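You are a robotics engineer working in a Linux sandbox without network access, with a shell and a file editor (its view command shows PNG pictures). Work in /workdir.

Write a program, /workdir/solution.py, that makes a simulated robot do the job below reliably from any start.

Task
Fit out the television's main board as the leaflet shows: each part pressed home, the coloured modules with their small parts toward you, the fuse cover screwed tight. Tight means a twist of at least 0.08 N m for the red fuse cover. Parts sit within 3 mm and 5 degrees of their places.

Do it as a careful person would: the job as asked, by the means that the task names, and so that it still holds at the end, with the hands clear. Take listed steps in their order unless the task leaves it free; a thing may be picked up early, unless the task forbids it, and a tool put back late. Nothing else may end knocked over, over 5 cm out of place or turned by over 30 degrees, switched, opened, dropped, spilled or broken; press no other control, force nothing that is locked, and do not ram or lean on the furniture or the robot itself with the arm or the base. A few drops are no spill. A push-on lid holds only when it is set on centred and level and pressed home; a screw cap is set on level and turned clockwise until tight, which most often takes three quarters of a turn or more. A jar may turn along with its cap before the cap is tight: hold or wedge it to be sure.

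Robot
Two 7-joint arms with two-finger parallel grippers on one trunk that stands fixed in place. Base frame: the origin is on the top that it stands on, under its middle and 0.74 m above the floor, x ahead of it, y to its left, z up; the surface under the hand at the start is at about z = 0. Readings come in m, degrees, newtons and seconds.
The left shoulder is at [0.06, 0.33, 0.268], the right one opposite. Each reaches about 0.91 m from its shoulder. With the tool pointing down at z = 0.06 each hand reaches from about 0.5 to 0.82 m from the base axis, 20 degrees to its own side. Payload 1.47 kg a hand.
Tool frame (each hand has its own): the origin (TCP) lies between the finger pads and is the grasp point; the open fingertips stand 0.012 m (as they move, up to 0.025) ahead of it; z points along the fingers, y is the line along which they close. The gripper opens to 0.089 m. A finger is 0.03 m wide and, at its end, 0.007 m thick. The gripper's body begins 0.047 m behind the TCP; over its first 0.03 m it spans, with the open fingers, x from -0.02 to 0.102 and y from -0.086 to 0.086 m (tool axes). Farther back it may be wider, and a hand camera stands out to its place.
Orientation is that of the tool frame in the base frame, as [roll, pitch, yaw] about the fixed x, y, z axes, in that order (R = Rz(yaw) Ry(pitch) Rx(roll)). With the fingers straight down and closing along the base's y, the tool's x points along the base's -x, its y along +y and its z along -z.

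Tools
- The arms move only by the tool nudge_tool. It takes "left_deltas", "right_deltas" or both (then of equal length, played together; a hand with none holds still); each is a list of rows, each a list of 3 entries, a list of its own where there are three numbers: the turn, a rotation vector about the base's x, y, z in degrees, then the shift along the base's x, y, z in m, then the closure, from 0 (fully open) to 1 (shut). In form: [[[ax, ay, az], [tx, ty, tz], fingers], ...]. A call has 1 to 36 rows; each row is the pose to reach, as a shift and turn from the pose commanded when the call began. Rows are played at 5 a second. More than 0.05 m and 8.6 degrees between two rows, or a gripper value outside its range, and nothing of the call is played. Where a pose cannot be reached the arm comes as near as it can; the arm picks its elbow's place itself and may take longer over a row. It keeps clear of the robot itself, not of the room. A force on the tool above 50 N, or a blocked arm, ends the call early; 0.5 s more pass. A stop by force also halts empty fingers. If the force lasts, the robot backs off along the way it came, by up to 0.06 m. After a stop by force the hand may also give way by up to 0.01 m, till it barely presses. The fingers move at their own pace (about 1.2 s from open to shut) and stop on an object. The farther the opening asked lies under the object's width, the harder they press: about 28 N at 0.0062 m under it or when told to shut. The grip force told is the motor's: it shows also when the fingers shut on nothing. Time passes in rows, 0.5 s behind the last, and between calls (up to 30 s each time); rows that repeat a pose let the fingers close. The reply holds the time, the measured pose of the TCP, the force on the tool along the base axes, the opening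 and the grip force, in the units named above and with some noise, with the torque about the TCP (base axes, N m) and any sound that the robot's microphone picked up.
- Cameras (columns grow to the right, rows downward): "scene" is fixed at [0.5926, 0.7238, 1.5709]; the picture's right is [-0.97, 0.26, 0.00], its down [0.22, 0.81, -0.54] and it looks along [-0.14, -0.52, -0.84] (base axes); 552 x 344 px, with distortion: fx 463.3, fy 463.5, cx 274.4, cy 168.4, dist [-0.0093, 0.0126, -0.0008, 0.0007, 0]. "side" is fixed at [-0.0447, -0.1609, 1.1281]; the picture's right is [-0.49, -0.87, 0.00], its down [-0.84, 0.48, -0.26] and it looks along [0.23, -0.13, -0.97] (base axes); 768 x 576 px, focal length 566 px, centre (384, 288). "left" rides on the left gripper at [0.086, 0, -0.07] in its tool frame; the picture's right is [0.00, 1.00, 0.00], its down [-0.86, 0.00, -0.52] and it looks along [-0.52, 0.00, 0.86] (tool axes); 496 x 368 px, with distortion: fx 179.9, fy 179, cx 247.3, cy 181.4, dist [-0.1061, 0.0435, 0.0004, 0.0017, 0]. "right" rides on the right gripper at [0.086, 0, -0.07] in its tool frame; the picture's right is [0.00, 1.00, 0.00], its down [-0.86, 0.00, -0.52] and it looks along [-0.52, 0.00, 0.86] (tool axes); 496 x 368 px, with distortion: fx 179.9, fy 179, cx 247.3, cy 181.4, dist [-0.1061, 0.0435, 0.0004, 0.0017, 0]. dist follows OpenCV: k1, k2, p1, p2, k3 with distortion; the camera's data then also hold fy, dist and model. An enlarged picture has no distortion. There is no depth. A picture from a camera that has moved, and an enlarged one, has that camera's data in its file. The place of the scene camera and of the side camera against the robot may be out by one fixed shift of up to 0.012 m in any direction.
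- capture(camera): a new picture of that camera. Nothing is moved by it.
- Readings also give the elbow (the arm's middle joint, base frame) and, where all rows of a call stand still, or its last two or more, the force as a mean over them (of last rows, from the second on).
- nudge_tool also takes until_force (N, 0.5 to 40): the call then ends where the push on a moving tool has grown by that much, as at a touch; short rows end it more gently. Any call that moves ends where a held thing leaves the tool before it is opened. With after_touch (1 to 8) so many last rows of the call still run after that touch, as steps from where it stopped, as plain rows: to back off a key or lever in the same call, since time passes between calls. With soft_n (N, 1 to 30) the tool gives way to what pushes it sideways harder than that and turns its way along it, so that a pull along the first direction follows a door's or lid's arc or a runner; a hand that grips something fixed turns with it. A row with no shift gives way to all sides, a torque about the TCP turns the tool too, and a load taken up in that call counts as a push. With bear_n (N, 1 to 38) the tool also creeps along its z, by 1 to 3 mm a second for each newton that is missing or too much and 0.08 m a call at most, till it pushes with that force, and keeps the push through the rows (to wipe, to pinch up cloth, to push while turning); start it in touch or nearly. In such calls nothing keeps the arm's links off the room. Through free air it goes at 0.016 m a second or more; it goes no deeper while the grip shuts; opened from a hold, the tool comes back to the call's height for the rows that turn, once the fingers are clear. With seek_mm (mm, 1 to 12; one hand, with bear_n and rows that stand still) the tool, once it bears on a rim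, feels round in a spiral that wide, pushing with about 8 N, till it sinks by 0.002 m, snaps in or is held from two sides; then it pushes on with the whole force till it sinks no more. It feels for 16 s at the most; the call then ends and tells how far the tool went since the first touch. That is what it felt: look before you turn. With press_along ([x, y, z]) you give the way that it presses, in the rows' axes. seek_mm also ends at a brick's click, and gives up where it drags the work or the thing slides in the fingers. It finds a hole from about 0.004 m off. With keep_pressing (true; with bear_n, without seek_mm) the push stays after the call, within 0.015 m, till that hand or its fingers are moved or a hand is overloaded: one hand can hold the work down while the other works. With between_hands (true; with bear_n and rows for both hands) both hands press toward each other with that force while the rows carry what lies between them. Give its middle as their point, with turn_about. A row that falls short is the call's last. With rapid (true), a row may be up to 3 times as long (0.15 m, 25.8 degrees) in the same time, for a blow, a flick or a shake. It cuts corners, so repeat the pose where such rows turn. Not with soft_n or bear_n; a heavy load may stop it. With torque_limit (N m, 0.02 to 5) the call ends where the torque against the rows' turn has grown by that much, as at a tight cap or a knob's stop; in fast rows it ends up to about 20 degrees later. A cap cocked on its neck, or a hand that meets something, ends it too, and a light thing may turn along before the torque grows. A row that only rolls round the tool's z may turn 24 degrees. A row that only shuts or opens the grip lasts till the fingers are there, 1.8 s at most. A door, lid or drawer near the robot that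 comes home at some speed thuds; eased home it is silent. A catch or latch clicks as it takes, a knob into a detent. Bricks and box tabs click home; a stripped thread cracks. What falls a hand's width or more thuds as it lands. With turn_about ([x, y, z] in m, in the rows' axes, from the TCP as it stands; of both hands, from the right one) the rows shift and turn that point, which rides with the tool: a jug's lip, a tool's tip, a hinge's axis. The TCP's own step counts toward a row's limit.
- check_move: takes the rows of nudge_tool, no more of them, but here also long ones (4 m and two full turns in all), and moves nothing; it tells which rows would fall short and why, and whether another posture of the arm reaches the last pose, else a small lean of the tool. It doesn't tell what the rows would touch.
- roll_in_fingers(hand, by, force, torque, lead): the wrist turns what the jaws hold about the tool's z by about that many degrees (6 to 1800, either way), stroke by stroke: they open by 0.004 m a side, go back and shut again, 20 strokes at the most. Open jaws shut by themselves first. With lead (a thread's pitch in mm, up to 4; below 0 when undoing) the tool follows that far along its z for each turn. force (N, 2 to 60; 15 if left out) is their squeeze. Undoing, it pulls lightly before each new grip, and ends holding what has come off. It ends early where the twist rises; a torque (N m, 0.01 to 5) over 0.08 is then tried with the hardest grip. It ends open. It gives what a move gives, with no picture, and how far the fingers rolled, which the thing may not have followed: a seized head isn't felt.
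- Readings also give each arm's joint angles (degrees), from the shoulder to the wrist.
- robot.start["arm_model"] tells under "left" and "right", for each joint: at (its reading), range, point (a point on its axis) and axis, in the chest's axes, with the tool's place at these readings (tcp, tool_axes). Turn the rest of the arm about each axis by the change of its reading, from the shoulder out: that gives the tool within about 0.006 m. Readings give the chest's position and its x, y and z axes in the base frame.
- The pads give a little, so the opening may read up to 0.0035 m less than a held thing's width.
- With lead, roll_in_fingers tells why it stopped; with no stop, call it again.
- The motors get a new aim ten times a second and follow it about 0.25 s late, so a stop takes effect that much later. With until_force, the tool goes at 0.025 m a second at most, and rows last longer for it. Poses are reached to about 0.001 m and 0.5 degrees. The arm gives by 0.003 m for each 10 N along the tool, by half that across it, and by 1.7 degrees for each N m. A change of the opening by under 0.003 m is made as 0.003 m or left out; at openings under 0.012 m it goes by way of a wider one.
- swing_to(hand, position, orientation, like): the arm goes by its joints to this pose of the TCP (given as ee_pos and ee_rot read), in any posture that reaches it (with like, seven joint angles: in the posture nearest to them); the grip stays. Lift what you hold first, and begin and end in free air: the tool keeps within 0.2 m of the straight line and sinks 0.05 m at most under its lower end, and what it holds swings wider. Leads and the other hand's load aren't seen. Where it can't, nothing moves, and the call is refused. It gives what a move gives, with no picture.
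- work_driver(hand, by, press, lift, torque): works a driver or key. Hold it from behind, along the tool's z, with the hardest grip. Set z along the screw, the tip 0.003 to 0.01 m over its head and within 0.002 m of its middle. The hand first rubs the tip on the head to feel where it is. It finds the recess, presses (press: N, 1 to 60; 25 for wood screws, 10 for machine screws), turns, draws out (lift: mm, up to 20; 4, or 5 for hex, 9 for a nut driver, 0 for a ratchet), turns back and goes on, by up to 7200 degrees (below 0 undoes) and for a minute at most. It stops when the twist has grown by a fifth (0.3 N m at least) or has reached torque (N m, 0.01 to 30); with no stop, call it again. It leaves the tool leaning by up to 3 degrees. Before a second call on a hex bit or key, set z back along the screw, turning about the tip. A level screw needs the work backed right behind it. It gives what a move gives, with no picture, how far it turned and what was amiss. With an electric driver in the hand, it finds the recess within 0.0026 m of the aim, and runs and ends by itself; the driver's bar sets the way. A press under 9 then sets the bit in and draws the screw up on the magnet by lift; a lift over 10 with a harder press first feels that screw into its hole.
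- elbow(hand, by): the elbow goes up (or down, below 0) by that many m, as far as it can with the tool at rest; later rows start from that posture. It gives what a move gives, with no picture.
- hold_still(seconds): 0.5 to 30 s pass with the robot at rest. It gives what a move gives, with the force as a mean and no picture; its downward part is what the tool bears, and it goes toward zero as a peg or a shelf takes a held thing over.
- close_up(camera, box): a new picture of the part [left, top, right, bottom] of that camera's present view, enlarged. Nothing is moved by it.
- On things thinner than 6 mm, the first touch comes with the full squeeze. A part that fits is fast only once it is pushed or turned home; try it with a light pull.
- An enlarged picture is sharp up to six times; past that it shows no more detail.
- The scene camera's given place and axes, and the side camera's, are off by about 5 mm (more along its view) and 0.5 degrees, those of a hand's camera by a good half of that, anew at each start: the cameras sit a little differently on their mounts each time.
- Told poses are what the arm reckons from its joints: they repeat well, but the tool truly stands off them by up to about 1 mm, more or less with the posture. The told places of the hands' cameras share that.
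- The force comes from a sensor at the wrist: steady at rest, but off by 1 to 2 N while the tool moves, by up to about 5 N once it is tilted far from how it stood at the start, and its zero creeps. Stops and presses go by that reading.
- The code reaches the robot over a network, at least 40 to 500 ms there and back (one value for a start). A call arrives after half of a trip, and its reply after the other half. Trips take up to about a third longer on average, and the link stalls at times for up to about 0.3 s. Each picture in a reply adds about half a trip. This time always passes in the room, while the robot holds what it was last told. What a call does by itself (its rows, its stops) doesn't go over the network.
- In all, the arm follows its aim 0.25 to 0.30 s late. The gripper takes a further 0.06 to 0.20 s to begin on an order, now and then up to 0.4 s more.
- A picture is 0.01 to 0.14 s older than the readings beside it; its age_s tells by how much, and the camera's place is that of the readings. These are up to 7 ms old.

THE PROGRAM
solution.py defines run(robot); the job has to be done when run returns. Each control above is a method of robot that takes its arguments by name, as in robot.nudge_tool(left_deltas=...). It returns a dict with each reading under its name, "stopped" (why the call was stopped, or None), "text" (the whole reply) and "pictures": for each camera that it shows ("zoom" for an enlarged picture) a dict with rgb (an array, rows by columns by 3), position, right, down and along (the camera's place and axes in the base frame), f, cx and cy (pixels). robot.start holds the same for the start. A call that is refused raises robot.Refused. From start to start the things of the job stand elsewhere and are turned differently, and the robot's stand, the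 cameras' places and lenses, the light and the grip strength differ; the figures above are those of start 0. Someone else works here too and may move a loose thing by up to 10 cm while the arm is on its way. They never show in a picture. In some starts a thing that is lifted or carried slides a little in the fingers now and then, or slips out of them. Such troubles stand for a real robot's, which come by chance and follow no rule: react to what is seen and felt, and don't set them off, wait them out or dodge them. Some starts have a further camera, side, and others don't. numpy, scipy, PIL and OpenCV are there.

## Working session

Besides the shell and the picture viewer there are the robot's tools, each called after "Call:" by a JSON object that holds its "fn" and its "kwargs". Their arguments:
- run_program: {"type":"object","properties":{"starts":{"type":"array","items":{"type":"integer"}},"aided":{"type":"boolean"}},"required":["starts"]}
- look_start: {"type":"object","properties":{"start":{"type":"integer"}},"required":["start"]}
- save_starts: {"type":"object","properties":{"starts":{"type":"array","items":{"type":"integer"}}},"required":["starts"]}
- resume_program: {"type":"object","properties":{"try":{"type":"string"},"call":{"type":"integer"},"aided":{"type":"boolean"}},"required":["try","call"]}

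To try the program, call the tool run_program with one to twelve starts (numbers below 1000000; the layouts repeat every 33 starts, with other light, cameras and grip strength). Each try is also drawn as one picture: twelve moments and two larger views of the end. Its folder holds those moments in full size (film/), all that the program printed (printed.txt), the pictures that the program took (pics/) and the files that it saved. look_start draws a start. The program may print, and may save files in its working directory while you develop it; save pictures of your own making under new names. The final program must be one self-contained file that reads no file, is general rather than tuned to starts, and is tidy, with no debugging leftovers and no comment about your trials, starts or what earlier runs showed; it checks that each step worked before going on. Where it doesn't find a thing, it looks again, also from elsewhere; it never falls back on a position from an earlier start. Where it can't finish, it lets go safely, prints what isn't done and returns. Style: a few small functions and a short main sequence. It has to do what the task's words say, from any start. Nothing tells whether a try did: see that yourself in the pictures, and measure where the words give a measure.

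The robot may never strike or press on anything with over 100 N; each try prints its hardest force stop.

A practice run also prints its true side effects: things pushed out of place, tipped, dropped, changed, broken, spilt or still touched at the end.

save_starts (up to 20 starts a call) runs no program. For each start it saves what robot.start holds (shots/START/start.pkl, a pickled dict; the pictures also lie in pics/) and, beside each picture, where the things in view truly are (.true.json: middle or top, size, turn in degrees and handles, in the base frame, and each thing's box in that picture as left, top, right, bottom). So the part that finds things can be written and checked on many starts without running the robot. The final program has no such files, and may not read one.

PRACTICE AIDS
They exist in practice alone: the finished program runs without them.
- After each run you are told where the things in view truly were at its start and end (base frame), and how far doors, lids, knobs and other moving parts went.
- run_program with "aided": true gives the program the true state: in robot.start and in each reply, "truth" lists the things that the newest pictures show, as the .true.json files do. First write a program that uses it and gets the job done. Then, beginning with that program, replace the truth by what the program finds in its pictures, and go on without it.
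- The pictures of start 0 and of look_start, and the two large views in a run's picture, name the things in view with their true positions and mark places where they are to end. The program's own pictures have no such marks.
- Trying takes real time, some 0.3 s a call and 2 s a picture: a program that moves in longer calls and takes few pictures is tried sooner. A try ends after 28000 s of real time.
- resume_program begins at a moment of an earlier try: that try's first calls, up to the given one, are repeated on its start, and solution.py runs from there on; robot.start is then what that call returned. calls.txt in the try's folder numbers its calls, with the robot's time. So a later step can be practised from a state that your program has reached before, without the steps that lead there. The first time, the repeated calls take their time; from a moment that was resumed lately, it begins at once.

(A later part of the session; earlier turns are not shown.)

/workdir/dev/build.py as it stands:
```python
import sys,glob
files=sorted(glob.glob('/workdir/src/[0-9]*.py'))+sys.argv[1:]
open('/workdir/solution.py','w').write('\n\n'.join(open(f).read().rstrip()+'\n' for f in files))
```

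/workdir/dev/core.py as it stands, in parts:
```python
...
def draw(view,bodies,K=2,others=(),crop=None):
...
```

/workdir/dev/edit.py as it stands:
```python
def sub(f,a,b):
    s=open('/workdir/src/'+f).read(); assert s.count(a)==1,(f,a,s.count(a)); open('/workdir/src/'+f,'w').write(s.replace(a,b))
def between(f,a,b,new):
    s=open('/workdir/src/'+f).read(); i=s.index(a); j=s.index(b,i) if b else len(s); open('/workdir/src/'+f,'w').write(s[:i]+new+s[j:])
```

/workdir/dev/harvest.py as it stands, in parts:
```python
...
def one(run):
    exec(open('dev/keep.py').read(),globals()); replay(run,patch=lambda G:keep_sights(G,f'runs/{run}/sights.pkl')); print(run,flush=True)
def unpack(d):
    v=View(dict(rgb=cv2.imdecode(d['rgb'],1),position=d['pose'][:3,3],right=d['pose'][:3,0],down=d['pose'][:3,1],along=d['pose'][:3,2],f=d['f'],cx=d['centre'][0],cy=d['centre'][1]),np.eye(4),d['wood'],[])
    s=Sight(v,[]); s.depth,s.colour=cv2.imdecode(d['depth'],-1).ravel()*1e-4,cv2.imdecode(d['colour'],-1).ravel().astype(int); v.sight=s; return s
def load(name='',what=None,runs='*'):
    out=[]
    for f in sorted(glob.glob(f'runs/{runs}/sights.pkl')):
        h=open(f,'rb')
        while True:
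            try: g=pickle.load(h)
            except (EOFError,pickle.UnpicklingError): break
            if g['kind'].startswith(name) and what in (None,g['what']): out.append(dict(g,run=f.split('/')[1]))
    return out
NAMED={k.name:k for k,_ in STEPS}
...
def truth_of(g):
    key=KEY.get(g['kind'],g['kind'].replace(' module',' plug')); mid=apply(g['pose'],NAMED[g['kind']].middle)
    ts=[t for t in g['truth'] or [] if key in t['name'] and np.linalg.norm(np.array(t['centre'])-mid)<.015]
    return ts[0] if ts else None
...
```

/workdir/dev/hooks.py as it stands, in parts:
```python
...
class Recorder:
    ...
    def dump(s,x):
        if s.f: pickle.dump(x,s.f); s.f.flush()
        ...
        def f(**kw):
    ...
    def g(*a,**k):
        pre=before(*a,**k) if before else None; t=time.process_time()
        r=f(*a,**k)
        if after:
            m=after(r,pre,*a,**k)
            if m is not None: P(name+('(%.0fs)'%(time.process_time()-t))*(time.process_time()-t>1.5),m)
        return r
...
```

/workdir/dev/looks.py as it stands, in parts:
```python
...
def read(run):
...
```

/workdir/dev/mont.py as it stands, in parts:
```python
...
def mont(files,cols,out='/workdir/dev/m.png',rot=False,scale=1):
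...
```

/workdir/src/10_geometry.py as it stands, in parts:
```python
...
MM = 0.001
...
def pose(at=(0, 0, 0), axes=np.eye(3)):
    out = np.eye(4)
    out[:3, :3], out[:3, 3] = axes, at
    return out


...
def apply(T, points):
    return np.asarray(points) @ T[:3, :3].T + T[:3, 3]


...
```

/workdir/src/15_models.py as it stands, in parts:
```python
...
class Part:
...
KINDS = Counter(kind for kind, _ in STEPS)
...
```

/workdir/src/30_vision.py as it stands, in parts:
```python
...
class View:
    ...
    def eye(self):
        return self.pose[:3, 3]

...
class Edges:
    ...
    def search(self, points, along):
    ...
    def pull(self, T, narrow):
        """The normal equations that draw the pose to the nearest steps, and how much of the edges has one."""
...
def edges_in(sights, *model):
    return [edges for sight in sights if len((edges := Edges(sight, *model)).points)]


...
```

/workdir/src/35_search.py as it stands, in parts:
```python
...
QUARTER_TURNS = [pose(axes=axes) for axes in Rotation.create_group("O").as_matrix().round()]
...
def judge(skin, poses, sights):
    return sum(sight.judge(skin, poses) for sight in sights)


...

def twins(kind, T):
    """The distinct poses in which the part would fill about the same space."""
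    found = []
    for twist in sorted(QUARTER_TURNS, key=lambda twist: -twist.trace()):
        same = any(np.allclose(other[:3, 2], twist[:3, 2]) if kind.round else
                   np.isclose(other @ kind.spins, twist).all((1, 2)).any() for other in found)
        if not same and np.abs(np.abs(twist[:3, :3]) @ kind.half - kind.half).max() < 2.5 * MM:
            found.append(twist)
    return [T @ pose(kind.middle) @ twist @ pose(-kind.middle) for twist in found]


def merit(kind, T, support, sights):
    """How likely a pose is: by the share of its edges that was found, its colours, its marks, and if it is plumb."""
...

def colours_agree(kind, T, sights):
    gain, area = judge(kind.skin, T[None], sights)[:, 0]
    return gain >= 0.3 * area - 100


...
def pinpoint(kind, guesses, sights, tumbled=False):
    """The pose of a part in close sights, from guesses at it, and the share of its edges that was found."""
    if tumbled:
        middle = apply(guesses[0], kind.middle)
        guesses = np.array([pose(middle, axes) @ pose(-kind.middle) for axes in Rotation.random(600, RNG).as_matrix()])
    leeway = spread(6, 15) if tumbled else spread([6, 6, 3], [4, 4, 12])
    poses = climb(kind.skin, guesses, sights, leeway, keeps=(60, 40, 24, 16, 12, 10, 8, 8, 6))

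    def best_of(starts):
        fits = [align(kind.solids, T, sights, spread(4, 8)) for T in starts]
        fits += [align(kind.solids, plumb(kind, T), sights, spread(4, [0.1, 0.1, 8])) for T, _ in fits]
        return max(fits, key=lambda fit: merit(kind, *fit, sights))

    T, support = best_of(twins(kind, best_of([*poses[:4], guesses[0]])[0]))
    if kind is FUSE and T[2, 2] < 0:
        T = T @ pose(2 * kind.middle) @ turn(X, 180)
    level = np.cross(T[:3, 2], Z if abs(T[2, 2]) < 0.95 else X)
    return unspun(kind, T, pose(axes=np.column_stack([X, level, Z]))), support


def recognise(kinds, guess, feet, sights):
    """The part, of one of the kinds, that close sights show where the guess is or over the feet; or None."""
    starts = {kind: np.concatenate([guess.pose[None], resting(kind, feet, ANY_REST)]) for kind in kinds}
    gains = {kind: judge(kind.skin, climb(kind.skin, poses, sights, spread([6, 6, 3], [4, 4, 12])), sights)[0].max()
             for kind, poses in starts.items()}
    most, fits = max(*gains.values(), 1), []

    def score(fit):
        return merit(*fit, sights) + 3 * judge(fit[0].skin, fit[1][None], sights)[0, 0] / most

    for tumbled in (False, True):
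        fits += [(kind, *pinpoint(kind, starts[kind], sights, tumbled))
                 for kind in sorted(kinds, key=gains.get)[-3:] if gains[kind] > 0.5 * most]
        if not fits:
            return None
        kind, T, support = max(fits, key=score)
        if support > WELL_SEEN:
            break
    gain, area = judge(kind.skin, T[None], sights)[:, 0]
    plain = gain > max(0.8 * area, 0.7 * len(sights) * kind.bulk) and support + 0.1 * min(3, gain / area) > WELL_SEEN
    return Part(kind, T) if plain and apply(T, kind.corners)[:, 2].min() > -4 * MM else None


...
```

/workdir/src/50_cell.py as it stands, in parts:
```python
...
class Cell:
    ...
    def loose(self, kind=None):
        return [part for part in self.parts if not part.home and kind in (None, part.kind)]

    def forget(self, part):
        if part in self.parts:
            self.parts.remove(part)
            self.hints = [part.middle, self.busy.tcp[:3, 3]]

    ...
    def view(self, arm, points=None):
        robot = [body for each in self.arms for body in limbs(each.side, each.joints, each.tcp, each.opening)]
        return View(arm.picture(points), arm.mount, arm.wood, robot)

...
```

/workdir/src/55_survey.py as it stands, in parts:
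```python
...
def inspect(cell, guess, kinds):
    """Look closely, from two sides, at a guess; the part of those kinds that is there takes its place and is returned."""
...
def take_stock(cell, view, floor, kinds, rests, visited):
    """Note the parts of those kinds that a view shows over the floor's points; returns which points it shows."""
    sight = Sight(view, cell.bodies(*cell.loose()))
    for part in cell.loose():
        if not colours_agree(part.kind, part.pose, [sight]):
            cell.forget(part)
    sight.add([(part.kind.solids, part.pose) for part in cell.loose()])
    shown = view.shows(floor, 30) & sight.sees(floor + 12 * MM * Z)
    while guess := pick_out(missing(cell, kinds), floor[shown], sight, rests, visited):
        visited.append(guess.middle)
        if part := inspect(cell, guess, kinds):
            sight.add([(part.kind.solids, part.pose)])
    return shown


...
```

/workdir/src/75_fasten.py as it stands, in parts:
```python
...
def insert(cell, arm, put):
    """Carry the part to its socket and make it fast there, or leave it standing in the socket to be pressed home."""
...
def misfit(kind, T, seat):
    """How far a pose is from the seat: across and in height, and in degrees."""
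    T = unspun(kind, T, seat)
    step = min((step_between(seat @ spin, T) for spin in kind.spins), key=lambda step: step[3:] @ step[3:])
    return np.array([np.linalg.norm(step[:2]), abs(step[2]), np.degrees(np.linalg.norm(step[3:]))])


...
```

```bash
cd /workdir; grep -hE "FINAL|END|SETBACK|FORGET|Trace|NOTHING|IS |\*" runs/022*/log.txt | cut -c1-200; echo; grep -h "inspect" runs/022*/log.txt | python3 -c "
import sys,re,numpy as np
for l in sys.stdin:
    m=re.search(r'T\[(.{6}) \[(.*?)\]',l)
    if m and 'NOTHING' not in l and np.abs(np.array(m[2].split(),float)).max()>2.0: print(l[:200].rstrip())"
```

```text
  41    62 inspect green mod [359  -9  31] ->  [357.5  -7.9  32.9] z[ -2   0 100] y[  1 100   0] T[green  [0.5 0.1 0.9] -90.0 0 [0.007, 0.056]] (gre:0.49 gre*:0.49)
  53    79 inspect blue modu [359  79  31] ->  [357.5  77.7  32.4] z[  0   0 100] y[  1 100   0] T[blue p [ 0.5 -0.3  0.4] -90.0 0 [0.007, 0.056]] (blu:0.47 blu*:0.47)
  59    88 inspect yellow mo [239  79  33] ->  [237.5  78.   32.8] z[ -1   0 100] y[  1 100   0] T[yellow [0.5 0.  0.8] -90.0 0 [0.007, 0.056]] (yel:0.45 yel*:0.44)
  65    96 inspect white mod [298  79  32] ->  [297.9  77.8  32.5] z[ -2   0 100] y[  1 100   0] T[white  [ 0.9 -0.2  0.5] -90.0 0 [0.007, 0.056]] (whi:0.44 whi*:0.40)
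 112   176 inspect(2s) tuner [441 117  10] ->  [441.2 118.4  10.3] z[100   7   0] y[   7 -100    0] T[tuner  [ 1.2 -0.6  1.3] 94.0 90 [0.0, 0.018]] (tun:0.50 tun*:0.50)
 157   250 inspect(5s) relay [ 102 -439   15] ->  [  95.2 -432.    10.3] z[ 96 -29   2] y[-29 -96  -1] T[orange [1.2 1.  1.3] 73.0 90 [0.0, 0.018]] (rel:0.40 rel*:0.34 rel:0.41 rel*:0.40)
 161   256 FORGET capacitor [ 464. -471.   14.] take_stock
 259   405 FINAL ['capacitor']
 259   405 END wall 354 cpu 46
  54   103 inspect(2s) blue modu [410 229  30] ->  [407.5 228.   32. ] z[ -2   0 100] y[  0 100   0] T[blue p [0.5 0.  0. ] -90.0 0 [0.007, 0.056]] (blu:0.42 blu*:0.42)
  65   123 inspect(2s) yellow mo [289 229  34] ->  [287.  228.1  32.2] z[  0   0 100] y[ -1 100   0] T[yellow [0.  0.1 0.2] -90.0 0 [0.007, 0.056]] (yel:0.47 yel*:0.47)
  71   132 inspect(2s) white mod [348 227  32] ->  [347.8 229.   32.1] z[ -1   0 100] y[  0 100   0] T[white  [0.8 1.  0.1] -90.0 0 [0.007, 0.056]] (whi:0.34 whi*:0.33)
  94   175 inspect(2s) relay [ 230 -279    9] ->  [ 229.8 -278.1    9.6] z[98 21  0] y[ 21 -98   0] T[orange [ 0.8 -0.1  0.6] 101.0 90 [0.0, 0.018]] (rel:0.44 rel*:0.44)
 109   203 inspect(6s) heat sink [ 206 -329    8] ->  [ 207.4 -332.8    9.6] z[ 17 -99  -1] y[99 17  0] T[heat s [0.4 0.2 0.6] 10.0 90 [0.0, 0.018]] (hea:0.51 hea*:0.48 hea:0.59)
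 163   308 inspect(4s) relay [ 512 -457   16] ->  [ 520.3 -462.3   10.1] z[-73  68   0] y[68 73  0] T[orange [0.3 0.7 1.1] -133.0 90 [0.0, 0.018]] (rel:0.58 rel:0.52 rel*:0.52)
 195   361 FINAL []
 195   361 END wall 311 cpu 41
  42    68 inspect green mod [360  91  31] ->  [357.3  91.5  32.8] z[ -1   0 100] y[  1 100   0] T[green  [ 0.3 -0.5  0.8] -90.0 0 [0.007, 0.056]] (gre:0.43 gre*:0.43)
  60   101 inspect white mod [299 177  31] ->  [297.7 178.   32.8] z[  1   0 100] y[  0 100   0] T[white  [ 0.7 -0.   0.8] -90.0 0 [0.007, 0.056]] (whi:0.42 whi*:0.42)
 122   197 inspect(4s) relay [ 399 -445   17] ->  [ 395.9 -450.3   10.2] z[74 67  2] y[-67  74   1] T[orange [ 1.9 -0.3  1.2] 132.0 90 [0.0, 0.018]] (rel:0.55 rel:0.52 rel*:0.52)
 134   218 inspect(2s) heat sink [ 498 -602   15] ->  [ 504.1 -615.6   10.7] z[ -5 100   0] y[100   5   0] T[heat s [ 2.1 -0.6  1.7] -176.0 90 [0.0, 0.018]] (hea:0.48 hea*:0.48)
 191   318 inspect(2s) flyback t [ 454 -235   14] ->  [ 455.  -233.6   16.7] z[-86 -51   0] y[-51  86   0] T[flybac [1.  0.4 0.7] -59.0 90 [0.0, 0.031]] (fly:0.51 fly*:0.51)
 203   334 FINAL []
 203   334 END wall 303 cpu 42
  42    69 inspect green mod [411 340  29] ->  [407.3 342.5  31.6] z[ -1   0 100] y[  0 100   0] T[green  [ 0.3  0.5 -0.4] -90.0 0 [0.007, 0.056]] (gre:0.46 gre*:0.46)
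  54    89 inspect(2s) blue modu [408 428  33] ->  [407.1 428.5  32. ] z[ -1  -1 100] y[  0 100   1] T[blue p [ 0.1  0.5 -0. ] -90.0 0 [0.007, 0.056]] (blu:0.49 blu*:0.48)
  70   115 inspect white mod [350 427  29] ->  [347.2 428.6  32.1] z[  1   0 100] y[  1 100   0] T[white  [0.2 0.6 0.1] -90.0 0 [0.007, 0.056]] (whi:0.43 whi*:0.43)
 114   192 inspect(7s) heat sink [ 154 -113    7] ->  [ 152.1 -109.8    9.6] z[63 78  0] y[-78  63   0] T[heat s [0.1 0.2 0.6] 141.0 90 [0.0, 0.018]] (hea:0.67 hea:0.51 hea*:0.51)
 147   250 inspect(2s) fuse cove [ 452 -204   14] ->  [ 452.5 -203.3   14.7] z[  0   0 100] y[  0 100   0]  (fus:0.50 fus*:0.49)
 198   342 inspect(2s) heat sink [514 109   6] ->  [511.8 110.2   9.6] z[ 90 -43   1] y[-43 -90   1]  (hea:0.51 hea*:0.51)
 221   382 FINAL []
 221   382 END wall 335 cpu 43
  70   118 inspect yellow mo [239 278  32] ->  [236.5 278.7  31. ] z[  0   0 100] y[  0 100   0] T[yellow [-0.5  0.7 -1. ] -90.0 0 [0.007, 0.056]] (yel:0.51 yel*:0.51)
  78   128 inspect white mod [299 277  30] ->  [296.8 278.8  31.5] z[  0   0 100] y[  0 100   0] T[white  [-0.2  0.8 -0.5] -90.0 0 [0.007, 0.056]] (whi:0.45 whi*:0.45)
 112   182 inspect(3s) heat sink [466  -9   7] -> IS tuner [466.5 -11.2   9.1] z[63 78 -1] y[ 78 -63  -1] T[tuner  [0.5 0.8 0.1] 141.0 90 [0.0, 0.018]] (tun:0.62 tun:0.62)
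 131   214 inspect(2s) relay [ 129 -458    7] ->  [ 131.3 -456.3    9.7] z[-95 -32   0] y[ 32 -95   0] T[orange [0.3 0.7 0.7] -71.0 90 [0.0, 0.018]] (rel:0.49 rel*:0.49)
 179   298 inspect(2s) relay [182   7   7] ->  [182.6  10.5   9.1] z[-67  74   0] y[74 67  0] T[orange [0.6 1.5 0.1] -139.0 90 [0.0, 0.018]] (rel:0.40 rel*:0.39)
 216   357 FINAL []
 216   357 END wall 317 cpu 40
  41    62 inspect green mod [410 241  30] ->  [407.6 241.6  32.3] z[  0   0 100] y[  0 100   0] T[green  [ 0.6 -0.4  0.3] -90.0 0 [0.007, 0.056]] (gre:0.47 gre*:0.45)
  47    73 inspect red modul [348 242  33] ->  [347.6 241.8  32.7] z[  0   0 100] y[  0 100   0] T[red pl [ 0.6 -0.2  0.7] -90.0 0 [0.007, 0.056]] (red:0.47 red*:0.47)
  53    84 inspect blue modu [410 327  29] ->  [407.6 327.9  32.5] z[ -1   0 100] y[ -1 100   0] T[blue p [ 0.6 -0.1  0.5] -90.0 0 [0.007, 0.056]] (blu:0.40 blu*:0.39)
  70   110 inspect white mod [349 329  32] ->  [347.5 327.8  32.4] z[  1   0 100] y[ -2 100   0] T[white  [ 0.5 -0.2  0.4] -90.0 0 [0.007, 0.056]] (whi:0.35 whi*:0.34)
 102   165 inspect(2s) relay [ 238 -120   19] -> NOTHING T[orange [-5.  -7.3  9.8] -47.0 90 [0.0, 0.018]] (rel:0.45 rel*:0.45)
 111   177 inspect(4s) power tra [ 241 -355   16] ->  [ 244.9 -356.3   20.9] z[-52 -85  -3] y[-84  52 -14] T[power  [-2.1 -2.3 -1.1] -33.0 96 [-0.002, 0.045]] (fly:0.17 pow:0.40 fly*:0.22 pow*:0.50)
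 120   196 inspect(4s) flyback t [ 488 -161   15] ->  [ 499.  -156.    16.6] z[ 75 -66   1] y[66 75 -1] T[flybac [-1.  -1.   0.6] 48.0 90 [0.0, 0.031]] (fly:0.49 fly*:0.49 fly:0.39 fly*:0.39)
 145   237 inspect(4s) capacitor [ 198 -502   19] ->  [ 205.9 -496.    14.2] z[94 33  0] y[ 33 -94   0] T[smooth [-1.1 -0.   2.2] 109.0 90 [0.0, 0.024]] (cap:0.51 cap*:0.51 cap:0.42 cap*:0.42)
 183   295 inspect(2s) heat sink [ 596 -298   10] ->  [ 594.7 -300.2   10.4] z[ 25 -97   0] y[97 25  0] T[heat s [-0.3 -0.2  1.4] 15.0 90 [0.0, 0.018]] (hea:0.50 hea*:0.50)
 189   305 inspect relay [ 478 -456    7] ->  [ 480.  -452.9   10.5] z[ 14 -99   0] y[-99 -14   0] T[orange [0.  0.1 1.5] 8.0 90 [0.0, 0.018]] (rel:0.45 rel*:0.45)
 254   410 FINAL ['relay']
 254   410 END wall 360 cpu 49
  42    68 inspect green mod [410 341  29] ->  [405.7 341.5  31.5] z[ -1   0 100] y[ -1 100   0] T[green  [-1.3 -0.5 -0.5] -90.0 0 [0.007, 0.056]] (gre:0.47 gre*:0.47)
  65   109 inspect(2s) yellow mo [287 429  33] ->  [286.  427.8  33. ] z[  0  -1 100] y[  0 100   1] T[yellow [-1.  -0.2  1. ] -90.0 0 [0.007, 0.056]] (yel:0.51 yel*:0.51)
  71   118 inspect white mod [347 428  31] ->  [345.7 428.   32.1] z[  1   0 100] y[ -1 100   0] T[white  [-1.3 -0.   0.1] -90.0 0 [0.007, 0.056]] (whi:0.35 whi*:0.35)
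  91   154 inspect(2s) flyback t [164 -40  14] ->  [161.8 -37.9  16.2] z[-69 -72   0] y[-72  69   1] T[flybac [-2.2  1.1  0.2] -44.0 90 [0.0, 0.031]] (pow:0.18 fly:0.47 pow*:0.16 fly*:0.37)
 106   177 inspect(6s) shield ca [511 232  28] ->  [508.8 234.1  26.7] z[-43 -90   0] y[  0   0 100] T[copper [-2.2  1.1 -0.3] -116.0 0 [0.0, 0.055]] (shi:0.48 shi*:0.48 shi:0.40 shi*:0.40)
 144   248 inspect(2s) relay [ 561 -310   14] -> NOTHING T[orange [-11.5   6.5   4.6] -109.0 90 [0.0, 0.018]] (rel:0.40 rel*:0.39)
 190   330 inspect(4s) shield ca [651 415  27] ->  [648.  414.8  27. ] z[  0   0 100] y[ 66 -75   0] T[copper [-1.   0.8 -0. ] -48.0 0 [0.0, 0.055]] (shi:0.54 shi:0.34 shi*:0.34)
 204   358 FORGET yellow module [286. 428.  33.] take_stock
 227   396 FORGET shield can [509. 234.  27.] take_stock
 233   406 inspect(2s) yellow mo [282 427  35] ->  [286.7 427.2  32.4] z[ -1   0 100] y[ -2 100   0] T[yellow [-0.3 -0.8  0.4] -90.0 0 [0.007, 0.056]] (yel:0.51 yel*:0.51)
 278   487 inspect(3s) shield ca [524 225  11] ->  [509.3 233.9  27.5] z[  1   1 100] y[46 89 -1] T[copper [-1.7  0.9  0.5] -116.0 0 [0.0, 0.055]] (shi:0.51 shi*:0.51 shi:0.43 shi*:0.43)
 278   487 FINAL []
 278   487 END wall 428 cpu 54
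  52    90 inspect(2s) red modul [298 340  30] ->  [296.6 342.2  32.9] z[ -1   1 100] y[  0 100  -1] T[red pl [-0.4  0.2  0.9] -90.0 0 [0.007, 0.056]] (red:0.51 red*:0.50)
  66   118 inspect yellow mo [237 428  34] ->  [235.3 427.7  32. ] z[  0   0 100] y[ -1 100   0] T[yellow [-1.7 -0.3 -0. ] -90.0 0 [0.007, 0.056]] (yel:0.46 yel*:0.45)
  72   129 inspect white mod [297 428  31] ->  [296.5 427.6  32.1] z[ -1   0 100] y[ -1 100   0] T[white  [-0.5 -0.4  0.1] -90.0 0 [0.007, 0.056]] (whi:0.45 whi*:0.43)
 129   242 inspect(5s) relay [72 65 17] ->  [72.  69.7 10. ] z[-96 -26   2] y[ 26 -96   0] T[orange [-1.  -0.3  1. ] -74.0 90 [0.0, 0.018]] (rel:0.48 rel*:0.48 rel:0.50 rel*:0.50)
 181   344 inspect(5s) heat sink [ 451 -341    8] ->  [ 452.9 -340.5   10.5] z[36 93  1] y[ 93 -36   1] T[heat s [-0.1  0.5  1.5] -21.0 90 [0.0, 0.018]] (hea:0.67 hea:0.52 hea*:0.52)
 194   372 inspect(5s) heat sink [457 -15   8] ->  [456.8 -26.6   9.9] z[55 84  0] y[ 84 -55   0] T[heat s [-0.2  0.4  0.9] 147.0 90 [0.0, 0.018]] (hea:0.65 hea:0.51 hea*:0.51)
 227   440 inspect(4s) shield ca [503 496  27] ->  [503.6 493.4  27.2] z[  0   0 100] y[45 90  0] T[copper [-1.4 -0.6  0.2] 64.0 0 [0.0, 0.055]] (shi:0.62 shi:0.41 shi*:0.41)
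 242   476 FORGET heat sink [ 453. -341.   10.] take_stock
 303   595 inspect(3s) heat sink [727 258   9] -> NOTHING  (hea:0.08 hea*:0.28)
 310   605 inspect(2s) heat sink [727 236   8] -> NOTHING  (hea:0.39 hea*:0.33)
 317   619 inspect(3s) heat sink [727 192   9] -> NOTHING  (hea:0.36 hea*:0.19)
 325   637 inspect(3s) heat sink [729 276   7] -> NOTHING  (hea:0.20 hea*:0.11)
 332   653 inspect(3s) heat sink [729 298   9] -> NOTHING  (hea:0.31 hea*:0.14)
 339   667 inspect(3s) heat sink [728  17   9] -> NOTHING  (hea:0.80)
 347   684 inspect(3s) heat sink [728 -76   9] -> NOTHING  (hea:0.09 hea*:0.08)
 355   700 inspect(4s) heat sink [728 -95   7] -> NOTHING  (hea:0.07 hea*:0.56)
 363   717 inspect(3s) heat sink [729 172   9] -> NOTHING  (hea:0.05 hea*:0.05)
 371   733 inspect(3s) heat sink [728 131   9] -> NOTHING  (hea:0.06 hea*:0.67)
 379   749 inspect(3s) heat sink [728 157   9] -> NOTHING  (hea:0.27 hea*:0.67)
 383   757 FINAL ['heat sink']
 383   757 END wall 635 cpu 89

 134   218 inspect(2s) heat sink [ 498 -602   15] ->  [ 504.1 -615.6   10.7] z[ -5 100   0] y[100   5   0] T[heat s [ 2.1 -0.6  1.7] -176.0 90 [0.0, 0.018]] (hea:0.48 hea*:0.48)
 151   249 inspect(2s) power tra [ 157 -492   18] ->  [ 157.4 -491.1   17.8] z[61 79  0] y[-79  61   0] T[power  [ 2.4 -0.1 -0.2] 142.0 90 [0.0, 0.036]] (fly:0.22 pow:0.56)
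 169   286 inspect relay [ 204 -393    7] ->  [ 202.3 -393.1   10.1] z[-99 -15   1] y[-15  99  -2] T[orange [ 2.3 -1.1  1.1] -81.0 90 [0.0, 0.018]] (rel:0.53)
 111   177 inspect(4s) power tra [ 241 -355   16] ->  [ 244.9 -356.3   20.9] z[-52 -85  -3] y[-84  52 -14] T[power  [-2.1 -2.3 -1.1] -33.0 96 [-0.002, 0.045]] (fly:0.17 pow:0.40 fly*:0.22 pow*:0.50)
 145   237 inspect(4s) capacitor [ 198 -502   19] ->  [ 205.9 -496.    14.2] z[94 33  0] y[ 33 -94   0] T[smooth [-1.1 -0.   2.2] 109.0 90 [0.0, 0.024]] (cap:0.51 cap*:0.51 cap:0.42 cap*:0.42)
  91   154 inspect(2s) flyback t [164 -40  14] ->  [161.8 -37.9  16.2] z[-69 -72   0] y[-72  69   1] T[flybac [-2.2  1.1  0.2] -44.0 90 [0.0, 0.031]] (pow:0.18 fly:0.47 pow*:0.16 fly*:0.37)
 106   177 inspect(6s) shield ca [511 232  28] ->  [508.8 234.1  26.7] z[-43 -90   0] y[  0   0 100] T[copper [-2.2  1.1 -0.3] -116.0 0 [0.0, 0.055]] (shi:0.48 shi*:0.48 shi:0.40 shi*:0.40)
```

```bash
cd /workdir; export OMP_NUM_THREADS=1 OPENBLAS_NUM_THREADS=1; cat > dev/t34.py <<'E'
from harvest import *
ims=[]; G=recognise.__globals__; p0=pinpoint
for a in sys.argv[1:]:
    run,call=a.split(':'); g=[g for g in load('','free',run) if g['call']==int(call)][0]
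    ss=[unpack(d) for d in g['sights']]; fits=[]
    def pp(kind,*a):
        r=p0(kind,*a); ga=judge(kind.skin,r[0][None],ss)[:,0]; fits.append((merit(kind,*r,ss),kind,r[0]))
        print('  ',kind.name,'sup %.2f merit %.1f'%(r[1],fits[-1][0]),ga.round(),'bulk %.0f low %.1f'%(kind.bulk,apply(r[0],kind.corners)[:,2].min()*1e3),apply(r[0],kind.middle)*1e3,r[0][:3,2]); return r
    G['pinpoint']=pp; print(a,truth_of(g),[s.view.eye for s in ss])
    r=recognise([NAMED[k] for k in g['kinds']],Part(NAMED[g['guess_kind']],g['guess']),g['feet'],ss); print('  ->',r and r.kind.name)
    _,k,T=(0,r.kind,r.pose) if r else max(fits,key=lambda f:f[0]) if fits else (0,NAMED[g['guess_kind']],g['guess'])
    for s in ss:
        im=draw(s.view,[(k.solids,T)],K=2); f=400/max(im.shape); ims.append(cv2.resize(im,None,fx=f,fy=f,interpolation=cv2.INTER_AREA))
mont(ims,4)
E
python3 dev/t34.py 022_start26:102 022_start30:144
```

```text
022_start26:102 {'name': 'orange relay', 'centre': [0.243, -0.113, 0.009], 'size': [0.022, 0.018, 0.035], 'yaw': -47.0, 'tilt': 90, 'foot_top_z': [0.0, 0.018]} [array([ 0.15, -0.04,  0.19]), array([ 0.29, -0.23,  0.19])]
   relay sup 0.29 merit 5.4 [5269. 1762.] bulk 577 low 0.7 [ 243.52 -121.17    9.69] [-0.7   0.72  0.  ]
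   relay sup 0.30 merit 5.4 [5223. 1762.] bulk 577 low 0.6 [ 243.48 -121.14    9.59] [-0.69  0.72  0.  ]
  -> relay
022_start30:144 {'name': 'orange relay', 'centre': [0.572, -0.317, 0.009], 'size': [0.022, 0.018, 0.035], 'yaw': -109.0, 'tilt': 90, 'foot_top_z': [0.0, 0.018]} [array([ 0.55, -0.44,  0.19]), array([ 0.62, -0.2 ,  0.19])]
   relay sup 0.39 merit 6.5 [5847. 1528.] bulk 577 low -13.8 [ 566.69 -314.71    3.66] [ 0. -0.  1.]
   relay sup 0.39 merit 6.5 [5849. 1528.] bulk 577 low -13.8 [ 566.7  -314.7     3.68] [ 0. -0.  1.]
  -> None
```

View /workdir/dev/m.png

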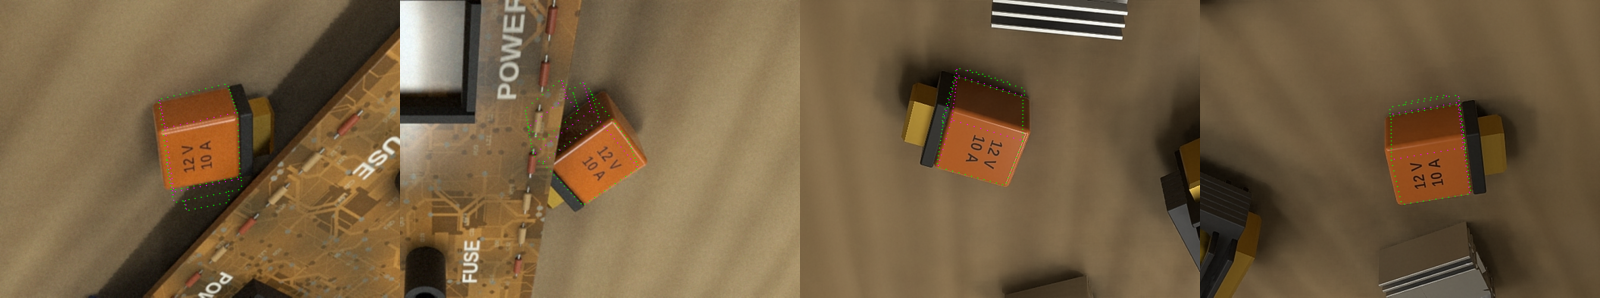

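```bash
cd /workdir/dev; export OMP_NUM_THREADS=1 OPENBLAS_NUM_THREADS=1; cat > /tmp/e.py <<'E'
from edit import *
between('35_search.py','def twins(','def colours_agree','''@cache
def twins(kind):
    """The distinct turns after which a part, or its main solid, fills about the same space."""
    found = [np.eye(4)]
    for box, twist in itertools.product((kind, kind.solids[0]), QUARTER_TURNS):
        twin = pose(box.middle) @ twist @ pose(-box.middle)
        apart = np.abs(np.array(found)[:, None] @ kind.spins - twin)[..., 2 * kind.round:].max((2, 3))
        if apart.min() > 3 * MM and np.abs(np.abs(twist[:3, :3]) @ box.half - box.half).max() < 3.1 * MM:
            found.append(twin)
    return np.array(found)


def sunk(kind, T):
    """How many mm of a part would be under the bench's top."""
    return max(0, -apply(T, kind.corners)[:, 2].min() / MM)


def merit(kind, T, support, sights):
    """How likely a pose is: by the share of its edges that was found, its colours, its marks and how it rests."""
    gain, area = judge(kind.skin, T[None], sights)[:, 0]
    marks = edges_in(sights, kind.marks, T, 1.0, kind.solids) if kind.marks else []
    shown = sum(edges.pull(T, 0.6)[2] - 0.3 * edges.weight.sum() for edges in marks)
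    return (4 * support + gain / (0.5 * area + 0.5 * len(sights) * kind.bulk)
            + 2 * shown / (sum(edges.weight.sum() for edges in marks) + 8)
            + 0.6 * (np.abs(T[2, :3]).max() > 0.9995) - 0.3 * max(0, sunk(kind, T) - 2))


''')
sub('35_search.py','best_of(twins(kind, best_of([*poses[:4], guesses[0]])[0]))','best_of(best_of([*poses[:4], guesses[0]])[0] @ twins(kind))')
sub('35_search.py','if plain and apply(T, kind.corners)[:, 2].min() > -4 * MM else None','if plain and sunk(kind, T) < 4 else None')
sub('55_survey.py','''    for part in cell.loose():
        if not colours_agree(part.kind, part.pose, [sight]):
            cell.forget(part)
''','''    for part in cell.loose():
        gain, area = sight.judge(part.kind.skin, part.pose[None])[:, 0]
        if gain < -0.5 * area - 100:
            inspect(cell, part, KINDS)
''')
E
PYTHONPATH=. python3 /tmp/e.py; cd ..; python3 dev/t34.py 022_start26:102 022_start30:144; cat > dev/t33.py <<'E'
from harvest import *
def test(g):
    k=NAMED[g['kind']]; ss=[unpack(d) for d in g['sights']]; t=truth_of(g); guess=Part(NAMED[g.get('guess_kind',g['kind'])],g['guess']); log=[]
    p0=pinpoint
    def pp(kind,*a):
        r=p0(kind,*a); ga=judge(kind.skin,r[0][None],ss)[:,0]; log.append((kind.name[:7],round(r[1],2),round(merit(kind,*r,ss),1),round(ga[0]/(ga[1]+1),1))); return r
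    G=recognise.__globals__; G['pinpoint']=pp; t0=time.process_time()
    z=apply(g['pose'],k.corners)[:,2].min()
    r=recognise([NAMED[n] for n in g.get('kinds',[g['kind']])],guess,g.get('feet',[guess.middle*[1,1,0]+Z*(0 if z<.004 else .006 if z<.012 else .029)]),ss); G['pinpoint']=p0
    same=r and r.kind is k; tr=r and truth_of(dict(g,kind=r.kind.name,pose=r.pose))
    return g['run'],g['call'],k.name,bool(t),r.kind.name if r else None,misfit(k,r.pose,g['pose'])*[1e3,1e3,1] if same else None,[tuple(map(lambda x:x if isinstance(x,str) else float(x),l)) for l in log],(r.middle-tr['centre'])*1e3 if tr else None,time.process_time()-t0
if __name__=='__main__':
    from multiprocessing import Pool
    D=[g for a in sys.argv[1:] for g in load('','free',a)]; R=Pool(2).map(test,D,4); pickle.dump(R,open('/tmp/R.pkl','wb'))
    print(len(R),'cpu',np.percentile([r[-1] for r in R],[50,100]),'rejected false',sum(not r[3] and not r[4] for r in R))
    for r in R:
        if not r[3] and not r[4]: continue
        if r[4]!=r[2] or (r[5]>[2,2,8]).any() or (r[7] is not None and np.abs(r[7]).max()>3): print(*r[:6],r[7],r[6][-4:])
E
python3 -c "
import sys; sys.path.insert(0,'dev')
from core import *
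print([(k.name,len(twins(k))) for k in KINDS])"; time python3 dev/t33.py '022*' '017*' | cut -c1-260
```

```text
Shell command timed out.
Tool interaction exceeded 880.0 seconds.
```

```bash

```

```text
(no output)
```

```bash
cd /workdir; ps aux --sort=-%cpu | head -8 | cut -c1-160; free -m; ls -t /tmp/bash_jobs.*/ | head -3; d=$(ls -td /tmp/bash_jobs.*/*/ | sed -n 2p); cat $d/stdout | tail -30; cat $d/stderr | tail
```

```text
USER       PID %CPU %MEM    VSZ   RSS TTY      STAT START   TIME COMMAND
root        52  3.4  0.0      0     0 ?        S    03:00   9:58 [kswapd0]
root         1  0.4  0.3  67168 12808 ?        S<Ll 03:00   1:20 /process_api --firecracker-init --addr 0.0.0.0:2024 --max-ws-buffer-size 32768 --block-local-co
root      6328  0.1  0.0      0     0 ?        I    07:13   0:04 [kworker/0:1-virtio_vsock]
root      6956  0.1  0.0      0     0 ?        I    07:49   0:00 [kdamond.0]
root       353  0.0  0.0      0     0 ?        I<   03:00   0:11 [kworker/1:1H-kblockd]
root      6916  0.0  0.0      0     0 ?        I    07:49   0:00 [kworker/1:1-virtio_vsock]
               total        used        free      shared  buff/cache   available
Mem:            3984         359        3516          13         333        3625
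Swap:              0           0           0
eb7fa9a85cb4
41853490e011
9571a8702135
022_start26:102 {'name': 'orange relay', 'centre': [0.243, -0.113, 0.009], 'size': [0.022, 0.018, 0.035], 'yaw': -47.0, 'tilt': 90, 'foot_top_z': [0.0, 0.018]} [array([ 0.15, -0.04,  0.19]), array([ 0.29, -0.23,  0.19])]
   relay sup 0.52 merit 7.0 [6975. 2045.] bulk 577 low 1.9 [ 242.46 -113.9    10.87] [-0.73 -0.68  0.  ]
   relay sup 0.51 merit 7.0 [6975. 2045.] bulk 577 low 1.9 [ 242.46 -113.9    10.87] [-0.73 -0.68  0.  ]
  -> relay
022_start30:144 {'name': 'orange relay', 'centre': [0.572, -0.317, 0.009], 'size': [0.022, 0.018, 0.035], 'yaw': -109.0, 'tilt': 90, 'foot_top_z': [0.0, 0.018]} [array([ 0.55, -0.44,  0.19]), array([ 0.62, -0.2 ,  0.19])]
   relay sup 0.64 merit 8.0 [8134. 2202.] bulk 577 low 0.7 [ 571.57 -316.38    9.74] [-0.95  0.32 -0.  ]
  -> relay
[('blue module', 14), ('yellow module', 14), ('red module', 14), ('flyback transformer', 5), ('heat sink', 4), ('white module', 14), ('green module', 14), ('shield can', 4), ('capacitor', 2), ('tuner', 3), ('relay', 14), ('fuse', 2), ('fuse cover', 6), ('power transformer', 7)]
```

```bash
cd /workdir; export OMP_NUM_THREADS=1 OPENBLAS_NUM_THREADS=1; python3 - <<'E'
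s=open('dev/harvest.py').read()
i=s.index("def load("); j=s.index("NAMED={")
s=s[:i]+'''def load(name='',what=None,runs='*'):
    for f in sorted(glob.glob(f'runs/{runs}/sights.pkl')):
        h=open(f,'rb')
        while True:
            try: g=pickle.load(h)
            except (EOFError,pickle.UnpicklingError): break
            if g['kind'].startswith(name) and what in (None,g['what']): yield dict(g,run=f.split('/')[1])
'''+s[j:]
s=s.replace("v.sight=s; return s","return s")
open('dev/harvest.py','w').write(s)
s=open('dev/t33.py').read()
s=s.replace("if __name__","def one(run): return [test(g) for g in load('','free',run)]\nif __name__").replace("D=[g for a in sys.argv[1:] for g in load('','free',a)]; R=Pool(2).map(test,D,4)","D=[f.split('/')[1] for a in sys.argv[1:] for f in sorted(glob.glob(f'runs/{a}'))]; R=sum(Pool(2,maxtasksperchild=1).map(one,D,1),[])")
open('dev/t33.py','w').write(s)
E
(timeout 560 python3 dev/t33.py '022*' '017*' | cut -c1-260) ; free -m
```

```text
411 cpu [0.87 4.18] rejected false 35
022_start1 103 heat sink True heat sink [0.95 3.15 0.16] [0.5  0.15 0.75] [('heat si', 0.62, 7.2, 2.9)]
022_start26 102 relay True relay [ 25.23   9.61 117.78] [-0.54 -0.9   1.87] [('relay', 0.52, 7.0, 3.4), ('relay', 0.51, 7.0, 3.4)]
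022_start26 111 power transformer True power transformer [1.24 3.05 4.57] [-1.06 -1.55  0.21] [('flyback', 0.19, 3.4, 1.7), ('power t', 0.52, 5.4, 2.7)]
022_start30 144 relay True relay [ 29.91  13.64 118.72] [-0.43  0.62  0.74] [('relay', 0.64, 8.0, 3.7)]
017_start2 430 white module False white module [ 47.59  14.21 176.42] None [('white m', 0.23, 5.5, 3.0), ('white m', 0.28, 5.5, 2.6)]
017_start2 606 white module False white module [ 87.05   0.15 179.88] None [('white m', 0.29, 3.0, 0.9), ('white m', 0.52, 4.2, 2.8)]
017_start2 792 white module False white module [ 44.76   7.86 118.24] None [('white m', 0.45, 4.5, 3.3), ('white m', 0.3, 2.2, 1.8)]
017_start3 1021 fuse True fuse [2.01 0.05 4.12] [-0.3   0.04  0.72] [('fuse', 0.55, 5.1, 2.1)]
017_start4 1428 fuse True fuse [3.38 0.36 7.03] [-0.46  0.05  0.73] [('fuse', 0.54, 5.6, 2.8)]
017_start5 357 flyback transformer True flyback transformer [ 0.02  0.17 13.36] [-0.09 -0.35  0.21] [('flyback', 0.38, 4.8, 2.3), ('flyback', 0.52, 5.1, 2.7)]
017_start5 383 flyback transformer True flyback transformer [ 0.25  0.55 10.7 ] [-1.02 -0.48  0.4 ] [('flyback', 0.5, 6.4, 3.2), ('flyback', 0.5, 6.4, 3.2)]
               total        used        free      shared  buff/cache   available
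Mem:            3984         309        3269          13         631        3675
Swap:              0           0           0
```

```bash
cd /workdir; python3 dev/build.py dev/hooks.py dev/keep.py; df -h . | tail -1
```

```text
/dev/vda        252G  5.2G   77G   7% /
```

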